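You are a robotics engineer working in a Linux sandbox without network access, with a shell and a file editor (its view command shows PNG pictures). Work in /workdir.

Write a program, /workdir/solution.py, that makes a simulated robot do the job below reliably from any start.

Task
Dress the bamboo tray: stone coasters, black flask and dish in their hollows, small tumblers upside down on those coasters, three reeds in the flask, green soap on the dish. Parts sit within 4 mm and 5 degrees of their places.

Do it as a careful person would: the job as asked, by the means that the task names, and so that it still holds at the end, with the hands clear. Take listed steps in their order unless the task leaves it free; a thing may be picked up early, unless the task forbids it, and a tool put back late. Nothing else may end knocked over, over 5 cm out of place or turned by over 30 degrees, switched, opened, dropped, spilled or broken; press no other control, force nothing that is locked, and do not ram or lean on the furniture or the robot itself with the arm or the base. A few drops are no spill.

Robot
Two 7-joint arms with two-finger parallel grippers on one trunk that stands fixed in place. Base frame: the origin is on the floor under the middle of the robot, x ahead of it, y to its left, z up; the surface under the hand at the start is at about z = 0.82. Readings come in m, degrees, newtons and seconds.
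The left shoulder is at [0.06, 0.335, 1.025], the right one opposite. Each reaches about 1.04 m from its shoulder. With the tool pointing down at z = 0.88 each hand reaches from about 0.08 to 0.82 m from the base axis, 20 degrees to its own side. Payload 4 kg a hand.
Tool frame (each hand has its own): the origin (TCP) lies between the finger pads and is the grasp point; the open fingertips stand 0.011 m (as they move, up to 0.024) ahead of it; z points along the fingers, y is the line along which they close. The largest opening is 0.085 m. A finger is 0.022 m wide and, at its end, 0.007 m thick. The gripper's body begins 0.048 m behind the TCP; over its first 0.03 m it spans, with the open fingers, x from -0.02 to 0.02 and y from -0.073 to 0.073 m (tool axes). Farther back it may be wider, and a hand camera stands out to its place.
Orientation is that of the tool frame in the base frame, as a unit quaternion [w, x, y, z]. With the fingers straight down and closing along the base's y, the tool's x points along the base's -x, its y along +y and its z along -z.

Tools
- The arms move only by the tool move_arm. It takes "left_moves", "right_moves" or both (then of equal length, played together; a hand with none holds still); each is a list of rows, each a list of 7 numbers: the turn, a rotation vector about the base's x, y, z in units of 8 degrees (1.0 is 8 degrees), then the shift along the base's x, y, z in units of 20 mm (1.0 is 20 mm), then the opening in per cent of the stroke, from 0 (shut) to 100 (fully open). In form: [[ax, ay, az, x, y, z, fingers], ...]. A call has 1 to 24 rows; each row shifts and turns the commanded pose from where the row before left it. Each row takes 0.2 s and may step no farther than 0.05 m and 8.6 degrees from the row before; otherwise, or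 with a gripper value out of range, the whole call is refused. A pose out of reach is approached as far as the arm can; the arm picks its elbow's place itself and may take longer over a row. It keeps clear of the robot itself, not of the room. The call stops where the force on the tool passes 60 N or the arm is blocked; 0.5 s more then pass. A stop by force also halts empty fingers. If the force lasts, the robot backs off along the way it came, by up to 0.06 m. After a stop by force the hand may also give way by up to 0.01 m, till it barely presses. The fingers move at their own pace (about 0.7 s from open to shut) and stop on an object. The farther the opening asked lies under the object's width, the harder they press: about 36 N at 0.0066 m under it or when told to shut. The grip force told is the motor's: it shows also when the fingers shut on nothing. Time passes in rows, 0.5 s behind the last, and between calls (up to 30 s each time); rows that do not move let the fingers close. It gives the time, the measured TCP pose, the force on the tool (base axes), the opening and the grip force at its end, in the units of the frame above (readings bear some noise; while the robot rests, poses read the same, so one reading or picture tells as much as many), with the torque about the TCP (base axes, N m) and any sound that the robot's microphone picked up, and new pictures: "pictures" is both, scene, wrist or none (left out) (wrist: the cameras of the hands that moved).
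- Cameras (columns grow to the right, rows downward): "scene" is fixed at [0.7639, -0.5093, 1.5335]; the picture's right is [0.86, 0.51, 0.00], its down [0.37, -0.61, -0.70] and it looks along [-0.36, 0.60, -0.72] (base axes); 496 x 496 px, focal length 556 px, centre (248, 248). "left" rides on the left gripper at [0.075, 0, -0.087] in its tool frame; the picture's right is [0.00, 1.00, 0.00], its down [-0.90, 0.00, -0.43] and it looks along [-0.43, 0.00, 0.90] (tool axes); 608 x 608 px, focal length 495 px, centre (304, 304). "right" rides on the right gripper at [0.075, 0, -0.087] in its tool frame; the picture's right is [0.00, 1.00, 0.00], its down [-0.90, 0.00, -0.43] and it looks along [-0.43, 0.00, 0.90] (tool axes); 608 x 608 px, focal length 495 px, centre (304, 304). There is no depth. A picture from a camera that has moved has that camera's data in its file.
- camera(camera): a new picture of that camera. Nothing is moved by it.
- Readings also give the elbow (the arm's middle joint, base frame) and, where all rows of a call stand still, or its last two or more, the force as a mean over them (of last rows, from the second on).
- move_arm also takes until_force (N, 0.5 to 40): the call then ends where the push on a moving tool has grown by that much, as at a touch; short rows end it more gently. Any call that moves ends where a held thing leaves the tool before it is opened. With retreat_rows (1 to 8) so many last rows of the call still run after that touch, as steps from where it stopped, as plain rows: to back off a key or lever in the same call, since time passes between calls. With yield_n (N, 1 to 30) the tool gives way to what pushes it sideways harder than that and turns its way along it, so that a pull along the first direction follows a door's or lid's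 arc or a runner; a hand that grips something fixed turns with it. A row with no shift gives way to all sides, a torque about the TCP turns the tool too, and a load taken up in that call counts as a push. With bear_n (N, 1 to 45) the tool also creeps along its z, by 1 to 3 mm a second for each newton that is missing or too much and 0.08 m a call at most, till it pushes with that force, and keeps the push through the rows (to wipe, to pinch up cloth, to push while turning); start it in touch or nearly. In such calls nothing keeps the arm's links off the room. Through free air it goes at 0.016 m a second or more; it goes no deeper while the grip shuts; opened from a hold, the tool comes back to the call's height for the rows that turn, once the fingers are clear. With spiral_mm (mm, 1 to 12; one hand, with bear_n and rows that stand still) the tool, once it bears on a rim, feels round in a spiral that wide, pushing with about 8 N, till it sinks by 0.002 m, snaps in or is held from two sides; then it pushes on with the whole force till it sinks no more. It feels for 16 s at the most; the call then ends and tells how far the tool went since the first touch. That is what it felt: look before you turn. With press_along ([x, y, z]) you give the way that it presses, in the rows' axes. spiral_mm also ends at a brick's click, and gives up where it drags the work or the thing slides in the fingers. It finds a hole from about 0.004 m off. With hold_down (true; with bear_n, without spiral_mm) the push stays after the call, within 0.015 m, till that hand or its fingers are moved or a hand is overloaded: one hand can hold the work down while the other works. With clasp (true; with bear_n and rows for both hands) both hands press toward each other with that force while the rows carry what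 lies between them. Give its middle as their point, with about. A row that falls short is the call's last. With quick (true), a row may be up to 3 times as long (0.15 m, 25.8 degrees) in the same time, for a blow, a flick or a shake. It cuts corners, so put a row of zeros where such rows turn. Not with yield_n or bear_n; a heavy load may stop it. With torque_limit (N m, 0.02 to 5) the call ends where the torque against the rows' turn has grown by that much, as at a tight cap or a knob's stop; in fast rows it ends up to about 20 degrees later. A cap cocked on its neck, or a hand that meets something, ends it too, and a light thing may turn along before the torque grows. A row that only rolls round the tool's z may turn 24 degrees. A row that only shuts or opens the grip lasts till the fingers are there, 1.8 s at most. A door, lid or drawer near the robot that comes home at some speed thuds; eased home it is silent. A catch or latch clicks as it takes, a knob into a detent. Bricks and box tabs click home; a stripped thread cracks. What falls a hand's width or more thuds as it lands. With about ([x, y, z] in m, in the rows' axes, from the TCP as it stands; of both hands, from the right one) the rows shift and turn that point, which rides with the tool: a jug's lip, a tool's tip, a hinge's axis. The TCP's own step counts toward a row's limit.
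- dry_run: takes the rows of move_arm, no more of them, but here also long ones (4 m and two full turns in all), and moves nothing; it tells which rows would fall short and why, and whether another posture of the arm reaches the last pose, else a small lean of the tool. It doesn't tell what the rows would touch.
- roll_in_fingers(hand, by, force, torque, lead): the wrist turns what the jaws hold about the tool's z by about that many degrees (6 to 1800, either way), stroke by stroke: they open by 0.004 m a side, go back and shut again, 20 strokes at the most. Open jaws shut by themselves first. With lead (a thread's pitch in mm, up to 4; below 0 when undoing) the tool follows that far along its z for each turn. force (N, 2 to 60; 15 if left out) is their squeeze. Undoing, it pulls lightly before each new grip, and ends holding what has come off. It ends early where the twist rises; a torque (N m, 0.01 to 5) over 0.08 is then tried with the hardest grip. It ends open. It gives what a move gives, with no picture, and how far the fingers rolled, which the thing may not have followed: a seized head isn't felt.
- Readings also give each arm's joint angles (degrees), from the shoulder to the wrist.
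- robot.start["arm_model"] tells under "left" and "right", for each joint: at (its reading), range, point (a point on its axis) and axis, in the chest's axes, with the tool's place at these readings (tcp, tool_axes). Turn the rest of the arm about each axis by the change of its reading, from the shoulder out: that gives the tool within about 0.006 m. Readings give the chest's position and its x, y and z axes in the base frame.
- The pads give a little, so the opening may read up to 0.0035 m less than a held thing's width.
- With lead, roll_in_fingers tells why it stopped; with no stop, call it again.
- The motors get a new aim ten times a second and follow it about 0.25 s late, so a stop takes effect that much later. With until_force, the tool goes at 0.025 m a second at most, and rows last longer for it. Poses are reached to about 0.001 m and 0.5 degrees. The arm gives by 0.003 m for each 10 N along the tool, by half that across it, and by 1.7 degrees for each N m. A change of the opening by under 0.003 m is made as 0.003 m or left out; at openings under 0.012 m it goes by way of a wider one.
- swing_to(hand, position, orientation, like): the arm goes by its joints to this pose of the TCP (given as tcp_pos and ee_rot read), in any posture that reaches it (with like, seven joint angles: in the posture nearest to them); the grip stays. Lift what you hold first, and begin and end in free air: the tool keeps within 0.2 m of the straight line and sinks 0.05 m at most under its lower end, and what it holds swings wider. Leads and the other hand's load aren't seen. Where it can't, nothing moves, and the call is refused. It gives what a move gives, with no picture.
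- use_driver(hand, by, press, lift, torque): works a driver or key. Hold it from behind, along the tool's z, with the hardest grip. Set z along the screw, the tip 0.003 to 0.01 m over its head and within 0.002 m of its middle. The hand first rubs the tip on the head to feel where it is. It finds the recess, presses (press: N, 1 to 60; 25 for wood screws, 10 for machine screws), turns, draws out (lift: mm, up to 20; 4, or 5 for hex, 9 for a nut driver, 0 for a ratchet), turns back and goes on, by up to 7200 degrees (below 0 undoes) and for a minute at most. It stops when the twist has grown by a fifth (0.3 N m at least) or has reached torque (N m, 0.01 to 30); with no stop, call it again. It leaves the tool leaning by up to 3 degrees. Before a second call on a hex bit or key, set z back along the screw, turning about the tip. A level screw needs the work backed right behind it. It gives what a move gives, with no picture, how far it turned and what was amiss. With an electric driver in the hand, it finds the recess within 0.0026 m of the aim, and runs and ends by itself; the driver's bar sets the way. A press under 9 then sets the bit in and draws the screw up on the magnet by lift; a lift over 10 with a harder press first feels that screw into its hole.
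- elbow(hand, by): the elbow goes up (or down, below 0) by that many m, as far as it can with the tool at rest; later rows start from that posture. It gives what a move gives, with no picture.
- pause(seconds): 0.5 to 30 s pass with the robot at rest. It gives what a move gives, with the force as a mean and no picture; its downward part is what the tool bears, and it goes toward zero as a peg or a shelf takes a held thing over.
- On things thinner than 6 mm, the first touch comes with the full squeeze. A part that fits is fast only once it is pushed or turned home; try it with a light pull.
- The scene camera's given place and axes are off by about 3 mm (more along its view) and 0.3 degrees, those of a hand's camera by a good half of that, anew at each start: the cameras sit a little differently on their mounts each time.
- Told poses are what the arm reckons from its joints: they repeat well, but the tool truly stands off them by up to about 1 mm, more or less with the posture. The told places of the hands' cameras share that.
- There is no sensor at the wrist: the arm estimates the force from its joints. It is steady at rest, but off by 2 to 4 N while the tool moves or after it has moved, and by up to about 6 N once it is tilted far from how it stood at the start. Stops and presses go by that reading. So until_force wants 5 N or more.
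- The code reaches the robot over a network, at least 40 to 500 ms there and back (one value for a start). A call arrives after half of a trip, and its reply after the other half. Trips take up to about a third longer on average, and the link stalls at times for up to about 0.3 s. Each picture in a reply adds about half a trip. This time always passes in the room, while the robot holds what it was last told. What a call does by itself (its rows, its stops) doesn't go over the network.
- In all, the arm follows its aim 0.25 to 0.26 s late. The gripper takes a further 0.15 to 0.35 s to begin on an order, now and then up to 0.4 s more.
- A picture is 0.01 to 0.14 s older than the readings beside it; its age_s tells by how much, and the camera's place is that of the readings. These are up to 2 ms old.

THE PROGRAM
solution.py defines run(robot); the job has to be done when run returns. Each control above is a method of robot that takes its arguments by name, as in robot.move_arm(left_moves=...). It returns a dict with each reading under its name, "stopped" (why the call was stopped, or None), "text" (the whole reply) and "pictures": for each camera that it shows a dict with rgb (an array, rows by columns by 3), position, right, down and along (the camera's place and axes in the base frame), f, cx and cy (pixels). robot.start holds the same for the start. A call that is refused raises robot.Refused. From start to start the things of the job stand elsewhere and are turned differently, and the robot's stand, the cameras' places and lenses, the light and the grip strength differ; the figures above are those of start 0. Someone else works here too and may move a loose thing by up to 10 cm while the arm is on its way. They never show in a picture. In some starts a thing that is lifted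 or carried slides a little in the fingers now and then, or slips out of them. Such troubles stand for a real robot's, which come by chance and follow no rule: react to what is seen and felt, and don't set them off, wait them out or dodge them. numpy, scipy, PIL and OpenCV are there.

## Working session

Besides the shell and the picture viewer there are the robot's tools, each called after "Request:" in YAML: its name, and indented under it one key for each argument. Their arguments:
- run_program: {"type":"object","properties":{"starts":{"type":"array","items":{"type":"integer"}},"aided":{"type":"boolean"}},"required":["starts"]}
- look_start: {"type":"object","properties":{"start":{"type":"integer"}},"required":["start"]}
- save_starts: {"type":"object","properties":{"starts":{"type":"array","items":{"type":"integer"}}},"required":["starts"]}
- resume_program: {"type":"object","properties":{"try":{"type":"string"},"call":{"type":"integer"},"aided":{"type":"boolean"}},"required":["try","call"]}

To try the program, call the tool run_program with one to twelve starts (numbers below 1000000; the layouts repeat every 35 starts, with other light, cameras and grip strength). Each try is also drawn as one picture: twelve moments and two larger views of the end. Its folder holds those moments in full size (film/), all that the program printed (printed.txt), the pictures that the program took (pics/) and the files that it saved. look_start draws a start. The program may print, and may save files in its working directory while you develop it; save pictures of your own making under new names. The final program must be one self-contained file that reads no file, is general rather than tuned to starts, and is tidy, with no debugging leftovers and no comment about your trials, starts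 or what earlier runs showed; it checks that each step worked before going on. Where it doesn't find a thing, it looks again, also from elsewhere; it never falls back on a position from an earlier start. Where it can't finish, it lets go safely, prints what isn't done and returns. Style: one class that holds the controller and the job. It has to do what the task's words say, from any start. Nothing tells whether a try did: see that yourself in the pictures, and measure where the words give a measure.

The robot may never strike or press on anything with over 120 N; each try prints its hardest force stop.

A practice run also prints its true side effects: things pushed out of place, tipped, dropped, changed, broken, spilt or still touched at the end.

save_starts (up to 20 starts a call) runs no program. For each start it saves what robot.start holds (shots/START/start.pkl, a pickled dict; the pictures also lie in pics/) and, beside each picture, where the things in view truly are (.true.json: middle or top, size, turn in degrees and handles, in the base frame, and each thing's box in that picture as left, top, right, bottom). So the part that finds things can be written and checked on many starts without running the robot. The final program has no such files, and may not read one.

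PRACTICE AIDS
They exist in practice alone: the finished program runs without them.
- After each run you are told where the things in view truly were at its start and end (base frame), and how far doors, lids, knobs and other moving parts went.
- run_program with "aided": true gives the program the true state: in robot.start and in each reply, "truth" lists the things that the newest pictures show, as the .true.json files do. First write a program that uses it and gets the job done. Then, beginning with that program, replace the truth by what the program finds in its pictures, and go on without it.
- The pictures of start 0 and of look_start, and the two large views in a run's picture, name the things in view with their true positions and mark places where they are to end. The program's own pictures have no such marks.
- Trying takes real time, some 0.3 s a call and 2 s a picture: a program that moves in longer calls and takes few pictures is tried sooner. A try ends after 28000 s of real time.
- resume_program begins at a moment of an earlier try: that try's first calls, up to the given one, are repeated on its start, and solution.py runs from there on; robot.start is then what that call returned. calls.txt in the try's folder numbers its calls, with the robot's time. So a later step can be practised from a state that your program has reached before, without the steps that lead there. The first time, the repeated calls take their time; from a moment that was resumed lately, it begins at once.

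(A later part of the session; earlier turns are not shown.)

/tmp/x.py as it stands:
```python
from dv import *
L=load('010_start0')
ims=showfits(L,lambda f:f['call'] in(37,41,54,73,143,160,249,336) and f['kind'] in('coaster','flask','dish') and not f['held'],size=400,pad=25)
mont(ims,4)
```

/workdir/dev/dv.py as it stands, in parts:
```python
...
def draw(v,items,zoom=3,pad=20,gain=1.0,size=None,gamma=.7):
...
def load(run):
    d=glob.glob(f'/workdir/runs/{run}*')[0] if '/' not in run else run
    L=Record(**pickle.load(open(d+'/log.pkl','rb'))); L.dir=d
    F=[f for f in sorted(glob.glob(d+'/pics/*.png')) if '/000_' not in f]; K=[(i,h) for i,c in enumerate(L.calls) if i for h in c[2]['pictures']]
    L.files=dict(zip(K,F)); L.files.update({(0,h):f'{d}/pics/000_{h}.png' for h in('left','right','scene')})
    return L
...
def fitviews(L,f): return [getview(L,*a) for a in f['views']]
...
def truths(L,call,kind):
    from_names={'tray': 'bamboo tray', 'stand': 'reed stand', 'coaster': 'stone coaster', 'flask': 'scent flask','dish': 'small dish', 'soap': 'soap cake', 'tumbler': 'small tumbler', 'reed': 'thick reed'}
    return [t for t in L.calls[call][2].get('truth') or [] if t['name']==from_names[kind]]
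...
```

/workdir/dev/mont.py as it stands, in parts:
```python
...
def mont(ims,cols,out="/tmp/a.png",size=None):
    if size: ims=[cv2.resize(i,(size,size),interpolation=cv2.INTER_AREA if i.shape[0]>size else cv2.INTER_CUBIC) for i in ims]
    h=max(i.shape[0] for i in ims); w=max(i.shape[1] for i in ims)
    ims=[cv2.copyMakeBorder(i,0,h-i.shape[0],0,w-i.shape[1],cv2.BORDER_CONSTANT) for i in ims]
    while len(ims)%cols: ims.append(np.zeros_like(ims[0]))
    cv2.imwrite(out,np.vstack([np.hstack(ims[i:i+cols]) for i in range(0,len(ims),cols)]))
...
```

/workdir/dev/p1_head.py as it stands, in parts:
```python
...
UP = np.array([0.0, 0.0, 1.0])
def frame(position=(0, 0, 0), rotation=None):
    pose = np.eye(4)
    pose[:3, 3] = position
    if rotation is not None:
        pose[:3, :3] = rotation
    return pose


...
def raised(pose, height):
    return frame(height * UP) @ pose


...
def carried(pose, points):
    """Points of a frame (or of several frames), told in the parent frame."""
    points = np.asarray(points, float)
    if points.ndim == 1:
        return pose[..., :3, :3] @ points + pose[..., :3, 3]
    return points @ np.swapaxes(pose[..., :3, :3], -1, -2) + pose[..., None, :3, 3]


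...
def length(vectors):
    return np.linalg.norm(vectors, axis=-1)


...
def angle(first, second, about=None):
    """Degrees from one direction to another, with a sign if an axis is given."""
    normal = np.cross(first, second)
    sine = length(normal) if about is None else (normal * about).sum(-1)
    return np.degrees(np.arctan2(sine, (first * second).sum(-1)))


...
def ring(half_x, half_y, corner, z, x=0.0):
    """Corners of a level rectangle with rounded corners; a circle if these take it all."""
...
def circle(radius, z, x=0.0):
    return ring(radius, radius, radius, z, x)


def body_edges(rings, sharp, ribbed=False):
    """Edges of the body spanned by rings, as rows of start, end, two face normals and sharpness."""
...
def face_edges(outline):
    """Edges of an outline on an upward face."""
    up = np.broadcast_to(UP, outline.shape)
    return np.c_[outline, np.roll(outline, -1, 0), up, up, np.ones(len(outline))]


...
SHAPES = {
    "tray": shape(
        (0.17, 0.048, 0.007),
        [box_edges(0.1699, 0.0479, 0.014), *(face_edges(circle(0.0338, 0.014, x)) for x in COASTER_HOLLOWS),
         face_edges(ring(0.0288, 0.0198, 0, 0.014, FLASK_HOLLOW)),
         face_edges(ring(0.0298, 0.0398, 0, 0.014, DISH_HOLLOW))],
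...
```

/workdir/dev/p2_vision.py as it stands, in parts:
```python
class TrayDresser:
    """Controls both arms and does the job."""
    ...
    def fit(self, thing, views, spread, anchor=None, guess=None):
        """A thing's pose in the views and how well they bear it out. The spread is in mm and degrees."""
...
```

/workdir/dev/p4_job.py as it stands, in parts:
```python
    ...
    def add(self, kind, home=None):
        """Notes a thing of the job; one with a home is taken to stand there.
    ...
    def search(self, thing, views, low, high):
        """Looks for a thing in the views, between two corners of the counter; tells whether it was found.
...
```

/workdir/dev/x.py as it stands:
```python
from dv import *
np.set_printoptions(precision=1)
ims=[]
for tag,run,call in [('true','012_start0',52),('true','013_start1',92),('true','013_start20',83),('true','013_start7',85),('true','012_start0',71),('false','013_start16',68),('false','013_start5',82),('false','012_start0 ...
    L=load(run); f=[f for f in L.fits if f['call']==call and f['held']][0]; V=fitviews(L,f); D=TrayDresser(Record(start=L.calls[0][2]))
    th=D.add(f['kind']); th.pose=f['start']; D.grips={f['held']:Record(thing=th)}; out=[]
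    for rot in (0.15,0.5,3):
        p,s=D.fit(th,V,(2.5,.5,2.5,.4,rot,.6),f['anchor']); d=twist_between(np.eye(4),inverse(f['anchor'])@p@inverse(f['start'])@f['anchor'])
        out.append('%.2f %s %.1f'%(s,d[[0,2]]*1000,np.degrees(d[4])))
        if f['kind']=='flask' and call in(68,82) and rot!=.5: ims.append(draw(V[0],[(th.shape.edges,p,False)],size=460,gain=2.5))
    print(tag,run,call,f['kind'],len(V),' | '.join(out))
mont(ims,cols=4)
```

View /tmp/a.png

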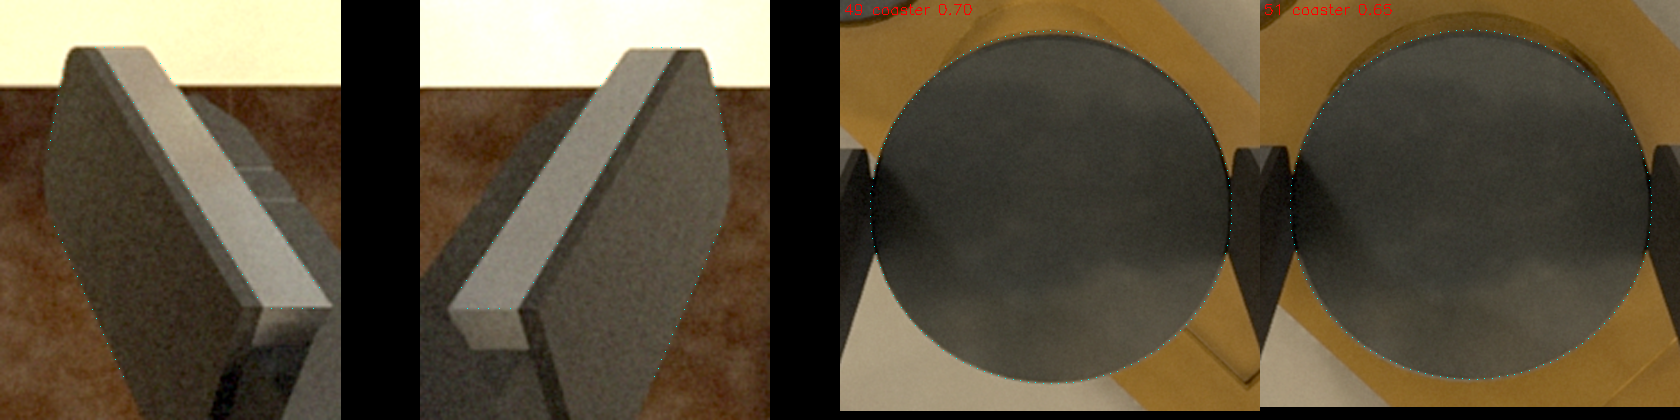

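```bash
cd /workdir/dev && sed -i "s|d=glob.glob(f'/workdir/runs/{run}\*')\[0\]|d=sorted(glob.glob(f'/workdir/runs/{run}*'))[0]|" dv.py && python x.py
```

```text
true 012_start0 52 coaster 1 0.74 [-1.5  2.4] -0.1 | 0.77 [-1.5  2.5] -0.5 | 0.87 [-1.5  3.4] -3.6
true 013_start1 92 dish 1 0.47 [-1.1  1.7] -0.0 | 0.46 [-1.1  1.8] -0.2 | 0.56 [-1.   2.3] -2.6
true 013_start20 83 dish 1 0.56 [-0.9  2.2] -0.0 | 0.56 [-0.8  2.2] -0.2 | 0.58 [-0.1  1.4] -3.5
true 013_start7 85 dish 1 0.39 [-0.1  3.4] 0.0 | 0.39 [0.  3.1] 0.6 | 0.60 [0.9 0.5] 6.0
true 012_start0 71 flask 3 0.59 [-2.3  6.3] 0.8 | 0.62 [-2.5  6.5] 1.1 | 0.62 [-2.5  6.6] 1.1
false 013_start16 68 flask 1 0.64 [ 1.1 -0.9] -0.0 | 0.65 [ 1.1 -0.9] -0.3 | 0.66 [ 0.4 -1.6] -4.2
false 013_start5 82 flask 1 0.57 [-3.6  3.4] 0.0 | 0.59 [-3.5  3.4] 0.5 | 0.66 [-2.8  3.1] 4.0
false 012_start0 30 coaster 1 0.71 [-0.1  1.2] 0.0 | 0.72 [-0.1  1.1] 0.2 | 0.73 [-0.9  0.7] 3.4
false 012_start1 383 soap 3 0.66 [-0.9  0.7] 0.0 | 0.65 [-0.8  0.6] 0.2 | 0.67 [-0.3 -0.1] 2.3
false 012_start0 86 dish 1 0.52 [-0.7  1.1] 0.0 | 0.53 [-0.7  1.1] 0.0 | 0.59 [-0.2 -0.2] 2.6
false 013_start8 51 coaster 3 0.66 [ 0.5 -0.1] -0.0 | 0.66 [ 0.5 -0.1] -0.1 | 0.67 [-0.5 -0.4] 2.8
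false 011_start2 65 flask 1 0.52 [ 0.5 -0.8] 0.0 | 0.53 [ 0.6 -0.8] 0.0 | 0.56 [-0.2 -0.4] -1.7
false 013_start16 31 coaster 1 0.70 [-1.3  1.2] 0.0 | 0.69 [-0.3  0.4] 0.0 | 0.71 [-0.2  0.3] 0.1
```

View /tmp/a.png

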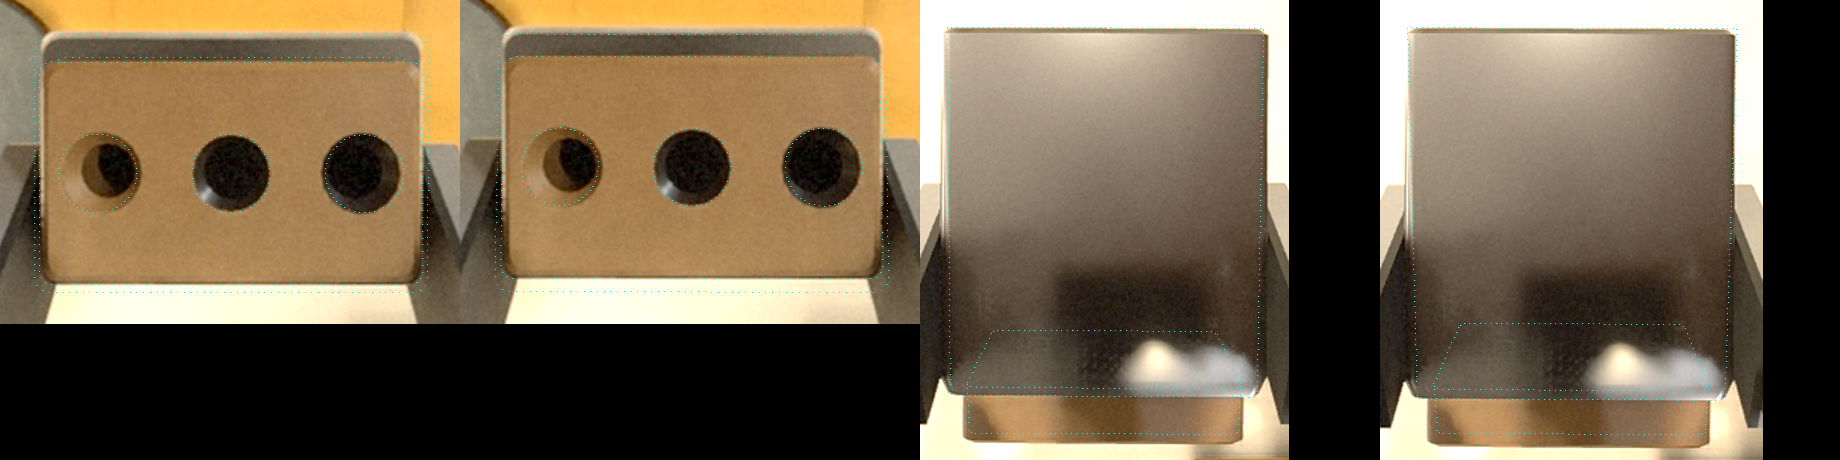

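```bash
cd /workdir/dev && cat > pf2.py <<'E'
from dv import *
rng=np.random.default_rng(1); C=[]
for r in sorted(glob.glob('/workdir/runs/01[23]*')):
    L=load(r); F=[f for f in L.fits if f['kind']=='flask' and not f['guess'] and len(f['views'])==1 and f['support']>.45]
    F=[f for f in F if length(f['views'][0][2][:3,3]-f['pose'][:3,3])<.2 and not(r.endswith('16') and f['call']>66)]
    for f in (F[:5] if r.endswith('013_start5') else [F[1],F[2]]):
        C.append((L,f,fitviews(L,f)))
print(len(C))
P=dict(hx=26.8,hy=17.8,c=2.5,b0=.7,h1=62,b1=1.2,cx=23.8,cy=13.9,cc=1.5,h2=69.8,b2=.4,hr=4.8,hp=16.4)
def edges(P,sharp):
    p=Record(**{k:v/1000 for k,v in P.items()})
    return np.vstack([body_edges([ring(p.hx-p.b0,p.hy-p.b0,p.c,0),ring(p.hx,p.hy,p.c,p.b0),ring(p.hx,p.hy,p.c,p.h1-p.b1),ring(p.hx-p.b1,p.hy-p.b1,p.c,p.h1)],[0,0,0,sharp[0]]),
      body_edges([ring(p.cx+.0001,p.cy+.0001,p.cc,p.h1),ring(p.cx,p.cy,p.cc,p.h2)],[sharp[1],1]),*(face_edges(circle(p.hr,.07,x*p.hp)) for x in(-1,0,1))])
def score(E,detail=False):
    out=[]
    for L,f,V in C:
        D=TrayDresser(Record(start=L.calls[0][2])); th=D.add('flask'); th.shape=Record(**{**vars(th.shape),'edges':E}); th.pose=f['start']
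        if f['held']: D.grips={f['held']:Record(thing=th)}
        p,s=D.fit(th,V,(1.5,1.5,1.5,.3,.3,1),frame(carried(f['start'],.035*UP))); out.append((s,(p-f['start'])[2,3]*1000,bool(f['held'])))
    out=np.array(out)
    if detail: print('support',out[:,0].round(2),'dz held %.2f free %.2f'%(out[out[:,2]>0,1].mean(),out[out[:,2]==0,1].mean()))
    return out[:,0].mean()
print('old',score(SHAPES['flask'].edges,True))
for sh in((0,0),(0,1),(1,1)): print(sh,score(edges(P,sh)))
sh=(0,1); best=score(edges(P,sh))
for step in(.8,.4,.2):
    for k in P:
        if k in('hp',): continue
        for sg in(1,-1):
            while True:
                Q={**P,k:P[k]+sg*step*(.5 if k in('hx','hy','cx','cy','hr','h2') else 1)}
                if Q[k]<.05: break
                s=score(edges(Q,sh))
                if s<=best+.0005: break
                P,best=Q,s
    print({k:round(v,2) for k,v in P.items()},best,flush=True)
score(edges(P,sh),True)
E
timeout 570 python pf2.py
```

```text
Traceback (most recent call last):
  File "/workdir/dev/pf2.py", line 6, in <module>
    for f in (F[:5] if r.endswith('013_start5') else [F[1],F[2]]):
                                                      ~^^^
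IndexError: list index out of range
```

```bash
cd /workdir/dev && sed -i 's/else \[F\[1\],F\[2\]\]/else F[:2]/; s/<.2 and not/<.23 and not/' pf2.py && timeout 570 python pf2.py
```

```text
30
support [0.62 0.58 0.79 0.73 0.58 0.68 0.66 0.62 0.73 0.58 0.72 0.63 0.82 0.72 0.79 0.61 0.52 0.71 0.56 0.8  0.63 0.73 0.77 0.75 0.57 0.69 0.81 0.68 0.74 0.63] dz held -0.43 free 0.36
old 0.6822409987449646
(0, 0) 0.6841920812924703
(0, 1) 0.6843387921651204
(1, 1) 0.6736027359962463
{'hx': 27.2, 'hy': 17.0, 'c': 2.5, 'b0': 0.7, 'h1': 61.2, 'b1': 2.8, 'cx': 23.8, 'cy': 13.9, 'cc': 1.5, 'h2': 69.0, 'b2': 0.4, 'hr': 4.8, 'hp': 16.4} 0.737054842710495
{'hx': 27.4, 'hy': 17.0, 'c': 3.7, 'b0': 0.7, 'h1': 61.2, 'b1': 2.8, 'cx': 23.8, 'cy': 13.9, 'cc': 1.9, 'h2': 69.0, 'b2': 0.4, 'hr': 4.8, 'hp': 16.4} 0.7468458573023479
{'hx': 27.4, 'hy': 17.0, 'c': 3.7, 'b0': 0.7, 'h1': 61.2, 'b1': 2.8, 'cx': 23.8, 'cy': 13.9, 'cc': 1.9, 'h2': 69.0, 'b2': 0.4, 'hr': 4.8, 'hp': 16.4} 0.7468458573023479
support [0.66 0.67 0.81 0.76 0.56 0.83 0.74 0.71 0.79 0.52 0.82 0.74 0.82 0.75 0.82 0.62 0.55 0.67 0.65 0.84 0.68 0.83 0.82 0.89 0.86 0.94 0.82 0.7  0.79 0.74] dz held 0.53 free 0.66
```

```bash
cd /workdir/dev && cat > x.py <<'E'
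from dv import *
src=open('pf2.py').read(); exec(src[src.index('def edges'):src.index('def score')])
P={'hx': 27.4, 'hy': 17.0, 'c': 3.7, 'b0': 0.7, 'h1': 61.2, 'b1': 2.8, 'cx': 23.8, 'cy': 13.9, 'cc': 1.9, 'h2': 69.0, 'b2': 0.4, 'hr': 4.8, 'hp': 16.4}
L=load('013_start5'); F=[f for f in L.fits if f['kind']=='flask' and not f['guess'] and len(f['views'])==1]
print([(f['call'],f['held']) for f in F][:12]); ims=[]
for f in [F[i] for i in(1,2,4,8)]:
    V=fitviews(L,f); D=TrayDresser(Record(start=L.calls[0][2])); th=D.add('flask'); E=edges(P,(0,1)); th.shape=Record(**{**vars(th.shape),'edges':E}); th.pose=f['start']
    p,s=D.fit(th,V,(1.5,1.5,1.5,.3,.3,1),frame(carried(f['start'],.035*UP))); print(s,(p-f['start'])[:3,3]*1000)
    ims.append(draw(V[0],[(E,p,False)],size=450,gain=1.6,pad=8))
mont(ims,cols=4)
E
python x.py
```

```text
[(59, None), (61, None), (71, None), (73, None), (75, None), (82, 'right'), (89, None), (93, None), (95, None), (101, 'left'), (108, None), (216, None)]
0.83215386 [ 0.17 -0.46  0.94]
0.87761176 [ 0.51 -0.54 -2.02]
0.8896416 [-1.41 -1.42 -2.57]
0.7826117 [ 0.69 -1.3   0.78]
```

View /tmp/a.png

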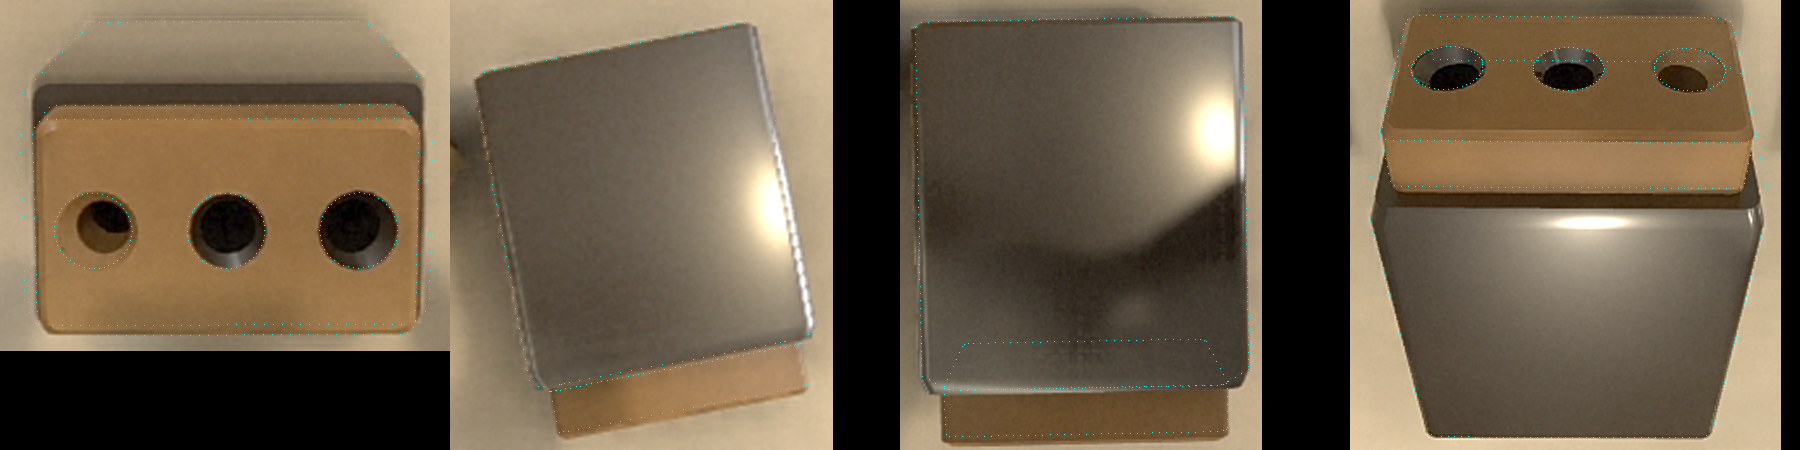

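```bash
cd /workdir/dev && python - <<'E'
s=open('pf2.py').read()
a=s.index('P=dict'); b=s.index('def score')
s=s[:a]+'''P=dict(hx=26.9,hy=17.9,c=2.5,b0=.6,h1=61.5,b1=3,bx=1.4,cx=23.9,cy=13.9,cc=1.5,b2=.8,b2x=.7,hr=4.8)
def edges(P,sharp):
    p=Record(**{k:v/1000 for k,v in P.items()})
    return np.vstack([body_edges([ring(p.hx-p.b0,p.hy-p.b0,p.c,0),ring(p.hx,p.hy,p.c,p.b0),ring(p.hx,p.hy,p.c,p.h1-p.b1),ring(p.hx-p.bx,p.hy-p.bx,p.c,p.h1)],[0,0,0,sharp[0]]),
      body_edges([ring(p.cx,p.cy,p.cc,p.h1),ring(p.cx,p.cy,p.cc,.07-p.b2),ring(p.cx-p.b2x,p.cy-p.b2x,p.cc,.07)],sharp[1:]),*(face_edges(circle(p.hr,.07,x*.0164)) for x in(-1,0,1))])
'''+s[b:]
s=s.replace("for sh in((0,0),(0,1),(1,1)): print(sh,score(edges(P,sh)))\nsh=(0,1); best=score(edges(P,sh))","S={sh:score(edges(P,sh)) for sh in((0,0,0,0),(0,1,0,0),(0,1,1,0),(0,1,0,1),(0,0,1,0),(1,1,1,0))}; print(S); sh=max(S,key=S.get); best=S[sh]")
s=s.replace("if k in('hp',): continue","if k in('hx','hy'): continue").replace("(1.5,1.5,1.5,.3,.3,1)","(1.5,1.5,.7,.3,.3,1)")
open('pf2.py','w').write(s)
E
timeout 570 python pf2.py
```

```text
30
support [0.61 0.59 0.76 0.72 0.56 0.68 0.67 0.63 0.73 0.33 0.73 0.63 0.79 0.72 0.68 0.62 0.52 0.69 0.55 0.67 0.64 0.72 0.67 0.76 0.52 0.62 0.75 0.68 0.73 0.62] dz held 0.43 free 0.61
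old 0.6521527061859766
{(0, 0, 0, 0): np.float64(0.7015689879655838), (0, 1, 0, 0): np.float64(0.7002667297919591), (0, 1, 1, 0): np.float64(0.7004582474629084), (0, 1, 0, 1): np.float64(0.6074446598688762), (0, 0, 1, 0): np.float64(0.701222758491834), (1, 1, 1, 0): np.float64(0.695599780480067)}
{'hx': 26.9, 'hy': 17.9, 'c': 2.5, 'b0': 1.4, 'h1': 59.9, 'b1': 3, 'bx': 1.4, 'cx': 23.9, 'cy': 13.9, 'cc': 1.5, 'b2': 0.8, 'b2x': 0.7, 'hr': 4.8} 0.7250612030426661
{'hx': 26.9, 'hy': 17.9, 'c': 2.5, 'b0': 1.4, 'h1': 60.3, 'b1': 3.4, 'bx': 1.8, 'cx': 23.9, 'cy': 13.9, 'cc': 1.5, 'b2': 0.8, 'b2x': 0.7, 'hr': 5.0} 0.7475039571523666
{'hx': 26.9, 'hy': 17.9, 'c': 2.5, 'b0': 1.4, 'h1': 60.3, 'b1': 3.4, 'bx': 1.8, 'cx': 23.9, 'cy': 13.9, 'cc': 1.7, 'b2': 0.8, 'b2x': 0.7, 'hr': 5.0} 0.7486053327719371
support [0.65 0.77 0.8  0.75 0.62 0.81 0.76 0.76 0.8  0.41 0.81 0.8  0.83 0.76 0.68 0.66 0.63 0.81 0.72 0.72 0.72 0.79 0.84 0.83 0.75 0.96 0.73 0.71 0.83 0.76] dz held -0.19 free -0.24
```

```bash
cd /workdir/dev && python - <<'E'
s=open('pf2.py').read().replace("'flask'","'dish'").replace(".035*UP",".0075*UP").replace("F[:5] if r.endswith('013_start5') else F[:2]","F[1:4]").replace(" and not(r.endswith('16') and f['call']>66)","")
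a=s.index('P=dict'); b=s.index('def score')
s=s[:a]+'''P=dict(hx=27.9,hy=37.9,c=1.5,b0=.6,b1=.8,bx=.8,hr=23.3,fr=22,fz=11)
def edges(P,sharp):
    p=Record(**{k:v/1000 for k,v in P.items()})
    return np.vstack([body_edges([ring(p.hx-p.b0,p.hy-p.b0,p.c,0),ring(p.hx,p.hy,p.c,p.b0),ring(p.hx,p.hy,p.c,.015-p.b1),ring(p.hx-p.bx,p.hy-p.bx,p.c,.015)],[0,0,*sharp[:2]]),
      face_edges(circle(p.hr,.015))]+[face_edges(circle(p.fr,p.fz))]*sharp[2])
'''+s[b:]
s=s.replace("((0,0,0,0),(0,1,0,0),(0,1,1,0),(0,1,0,1),(0,0,1,0),(1,1,1,0))","((0,0,0),(0,1,0),(1,0,0),(0,0,1))")
s=s.replace("th.pose=f['start']","th.pose=f['pose'] if f['held'] else f['start']").replace("f['support']>.45]","f['support']>.45 and (not f['held'] or angle(f['pose'][:3,2],UP)<1)]")
s+='''
ims=[]
for L,f,V in C[:12:3]:
    ims.append(draw(V[0],[(edges(P,sh),f['pose'],False)],size=400,gain=1.6,pad=8))
mont(ims,cols=4)
'''
open('pf3.py','w').write(s)
E
timeout 570 python pf3.py
```

```text
38
support [0.67 0.63 0.79 0.53 0.72 0.65 0.61 0.65 0.65 0.74 0.71 0.71 0.73 0.78 0.72 0.69 0.86 0.72 0.71 0.71 0.63 0.8  0.72 0.71 0.63 0.54 0.71 0.55 0.69 0.64 0.7  0.61 0.63 0.64 0.77 0.51 0.64 0.67] dz held -0.04 free 0.32
old 0.6775140683901938
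{(0, 0, 0): np.float64(0.6773329910479093), (0, 1, 0): np.float64(0.5853776829807382), (1, 0, 0): np.float64(0.6815902245672125), (0, 0, 1): np.float64(0.6743602203695398)}
{'hx': 27.9, 'hy': 37.9, 'c': 0.7, 'b0': 0.6, 'b1': 1.6, 'bx': 0.8, 'hr': 23.7, 'fr': 22, 'fz': 11} 0.8073364574658243
{'hx': 27.9, 'hy': 37.9, 'c': 1.1, 'b0': 0.2, 'b1': 1.2, 'bx': 0.8, 'hr': 23.9, 'fr': 22, 'fz': 11} 0.8173740537543046
{'hx': 27.9, 'hy': 37.9, 'c': 1.1, 'b0': 0.2, 'b1': 0.4, 'bx': 0.8, 'hr': 23.9, 'fr': 22, 'fz': 11} 0.8422293349316246
support [0.76 0.75 0.93 0.66 0.91 0.79 0.8  0.87 0.86 0.92 0.83 0.84 0.73 0.88 0.93 0.89 0.87 0.88 0.84 0.92 0.83 0.92 0.95 0.87 0.91 0.81 0.9  0.75 0.88 0.83 0.88 0.86 0.84 0.8  0.86 0.74 0.74 0.8 ] dz held -0.28 free -0.16
```

View /tmp/a.png

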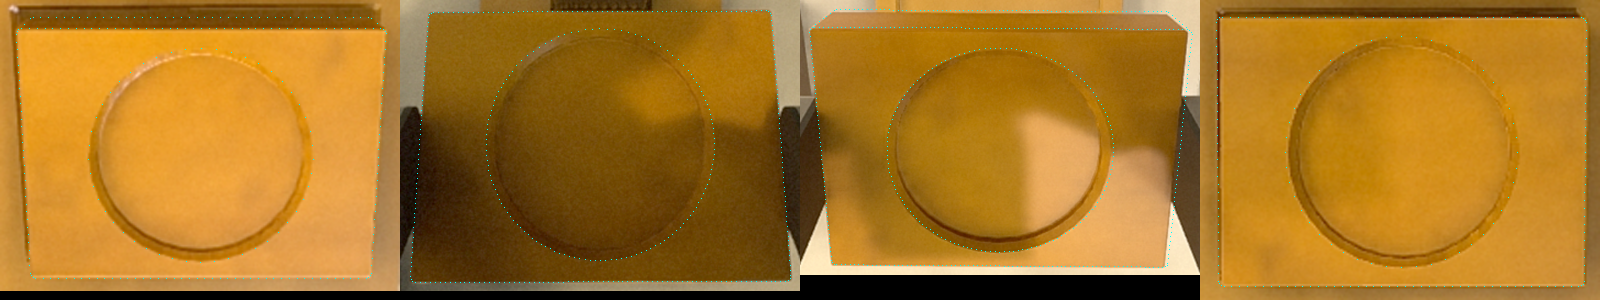

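```bash
cd /workdir/dev && cat > h2.py <<'E'
import glob,re,sys,numpy as np
R={}
for r in sorted(sum((glob.glob('/workdir/runs/%s*'%a) for a in sys.argv[1:]),[])):
    k=None
    for l in open(r+'/dev.log'):
        m=re.search(r'fit (\w+)\*',l)
        if m: k=m[1]
        if ' pick ' in l or 'pass_over' in l: k=None; 
        m=re.search(r'feel (\w+) \[(.*?)\]',l)
        if m and k and ' put ' in last: R.setdefault(k,[]).append(float(m[2].split()[2])-7)
        if re.search(r'\d (put|pick|pass_over) ',l): last=l
for k,v in R.items(): print(k,np.sort(v).round(1))
E
python h2.py 011_start2 012 013 | cut -c1-400
```

```text
coaster [-1.5 -1.5 -1.2 -1.1 -1.  -0.9 -0.8 -0.6 -0.5 -0.5 -0.5 -0.5 -0.4 -0.4
 -0.4 -0.3 -0.3 -0.2 -0.2 -0.2 -0.2 -0.2 -0.1  0.   0.2  0.2  0.6  0.7
  3.9  5.2]
flask [-0.6 -0.5 -0.4 -0.3  0.   0.5  0.5  0.5  0.8  0.9  1.3  1.4  1.5  2.6
  2.9  3. ]
dish [-1.  -0.9 -0.8 -0.6 -0.5 -0.2  0.4  0.5  0.6  0.8  1.3  1.6  1.9  2.2
  2.5]
tumbler [-4.8 -4.4 -4.3 -4.1 -3.9 -3.9 -3.7 -3.7 -3.6 -3.4 -3.1 -3.1 -3.  -3.
 -2.9 -2.9 -2.9 -2.9 -2.8 -2.7 -2.7 -2.7 -2.6 -2.6 -2.3 -2.2 -1.8 -1.5
 -1.4 -0.8]
reed [-7.5 -1.1 -0.9 -0.8 -0.5 -0.4 -0.3 -0.3 -0.2 -0.2 -0.1 -0.1 -0.1  0.
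  0.1  0.1  0.1  0.2  0.2  0.3  0.3  0.3  0.5  0.5  0.5  0.5  0.5  0.6
  0.6  0.6  0.6  0.7  0.7  0.7  0.9  0.9  1.   1.1  1.1  1.2  1.2  3.
  3.2  3.6  5.3 27.2 28.  28.1 28.1 28.1 28.3 28.3 29.5 34.9 36.4 36.6
 37.1 38.3 38.8 39.5 40.1 40.7 54.2 54.9 55.1 55.1 55.1 55.3 55.3 55.3
 55.4 55.5 55.5 55.6 55.7 55.7]
soap [-1.6 -1.4 -1.  -0.7 -0.3 -0.1  0.   0.   0.4  0.5  0.6  0.9  1.3  1.4
  2. ]
```

```bash
cd /workdir/dev && cat > x.py <<'E'
from dv import *
ims=[]
for run in('013_start16','013_start20','013_start7'):
    L=load(run); f=[f for f in L.fits if f['kind']=='tumbler' and f['held'] and f['pose'][2,2]<-.9][1]
    c=carried(f['pose'],.039*UP); t=min(truths(L,f['call'],'tumbler'),key=lambda t:length(c-t['centre'])); print((c-t['centre'])*1000,t['size'])
    p=raised(f['pose'],t['centre'][2]-c[2]); ims.append(draw(fitviews(L,f)[0],[(SHAPES['tumbler'].edges,p,True)],size=560,pad=8))
mont(ims,cols=3)
E
python x.py
```

```text
[-0.73 -0.72 -3.34] [0.056, 0.055, 0.078]
[-0.74  0.41 -3.96] [0.056, 0.055, 0.078]
[-0.85  1.41 -4.01] [0.056, 0.055, 0.078]
```

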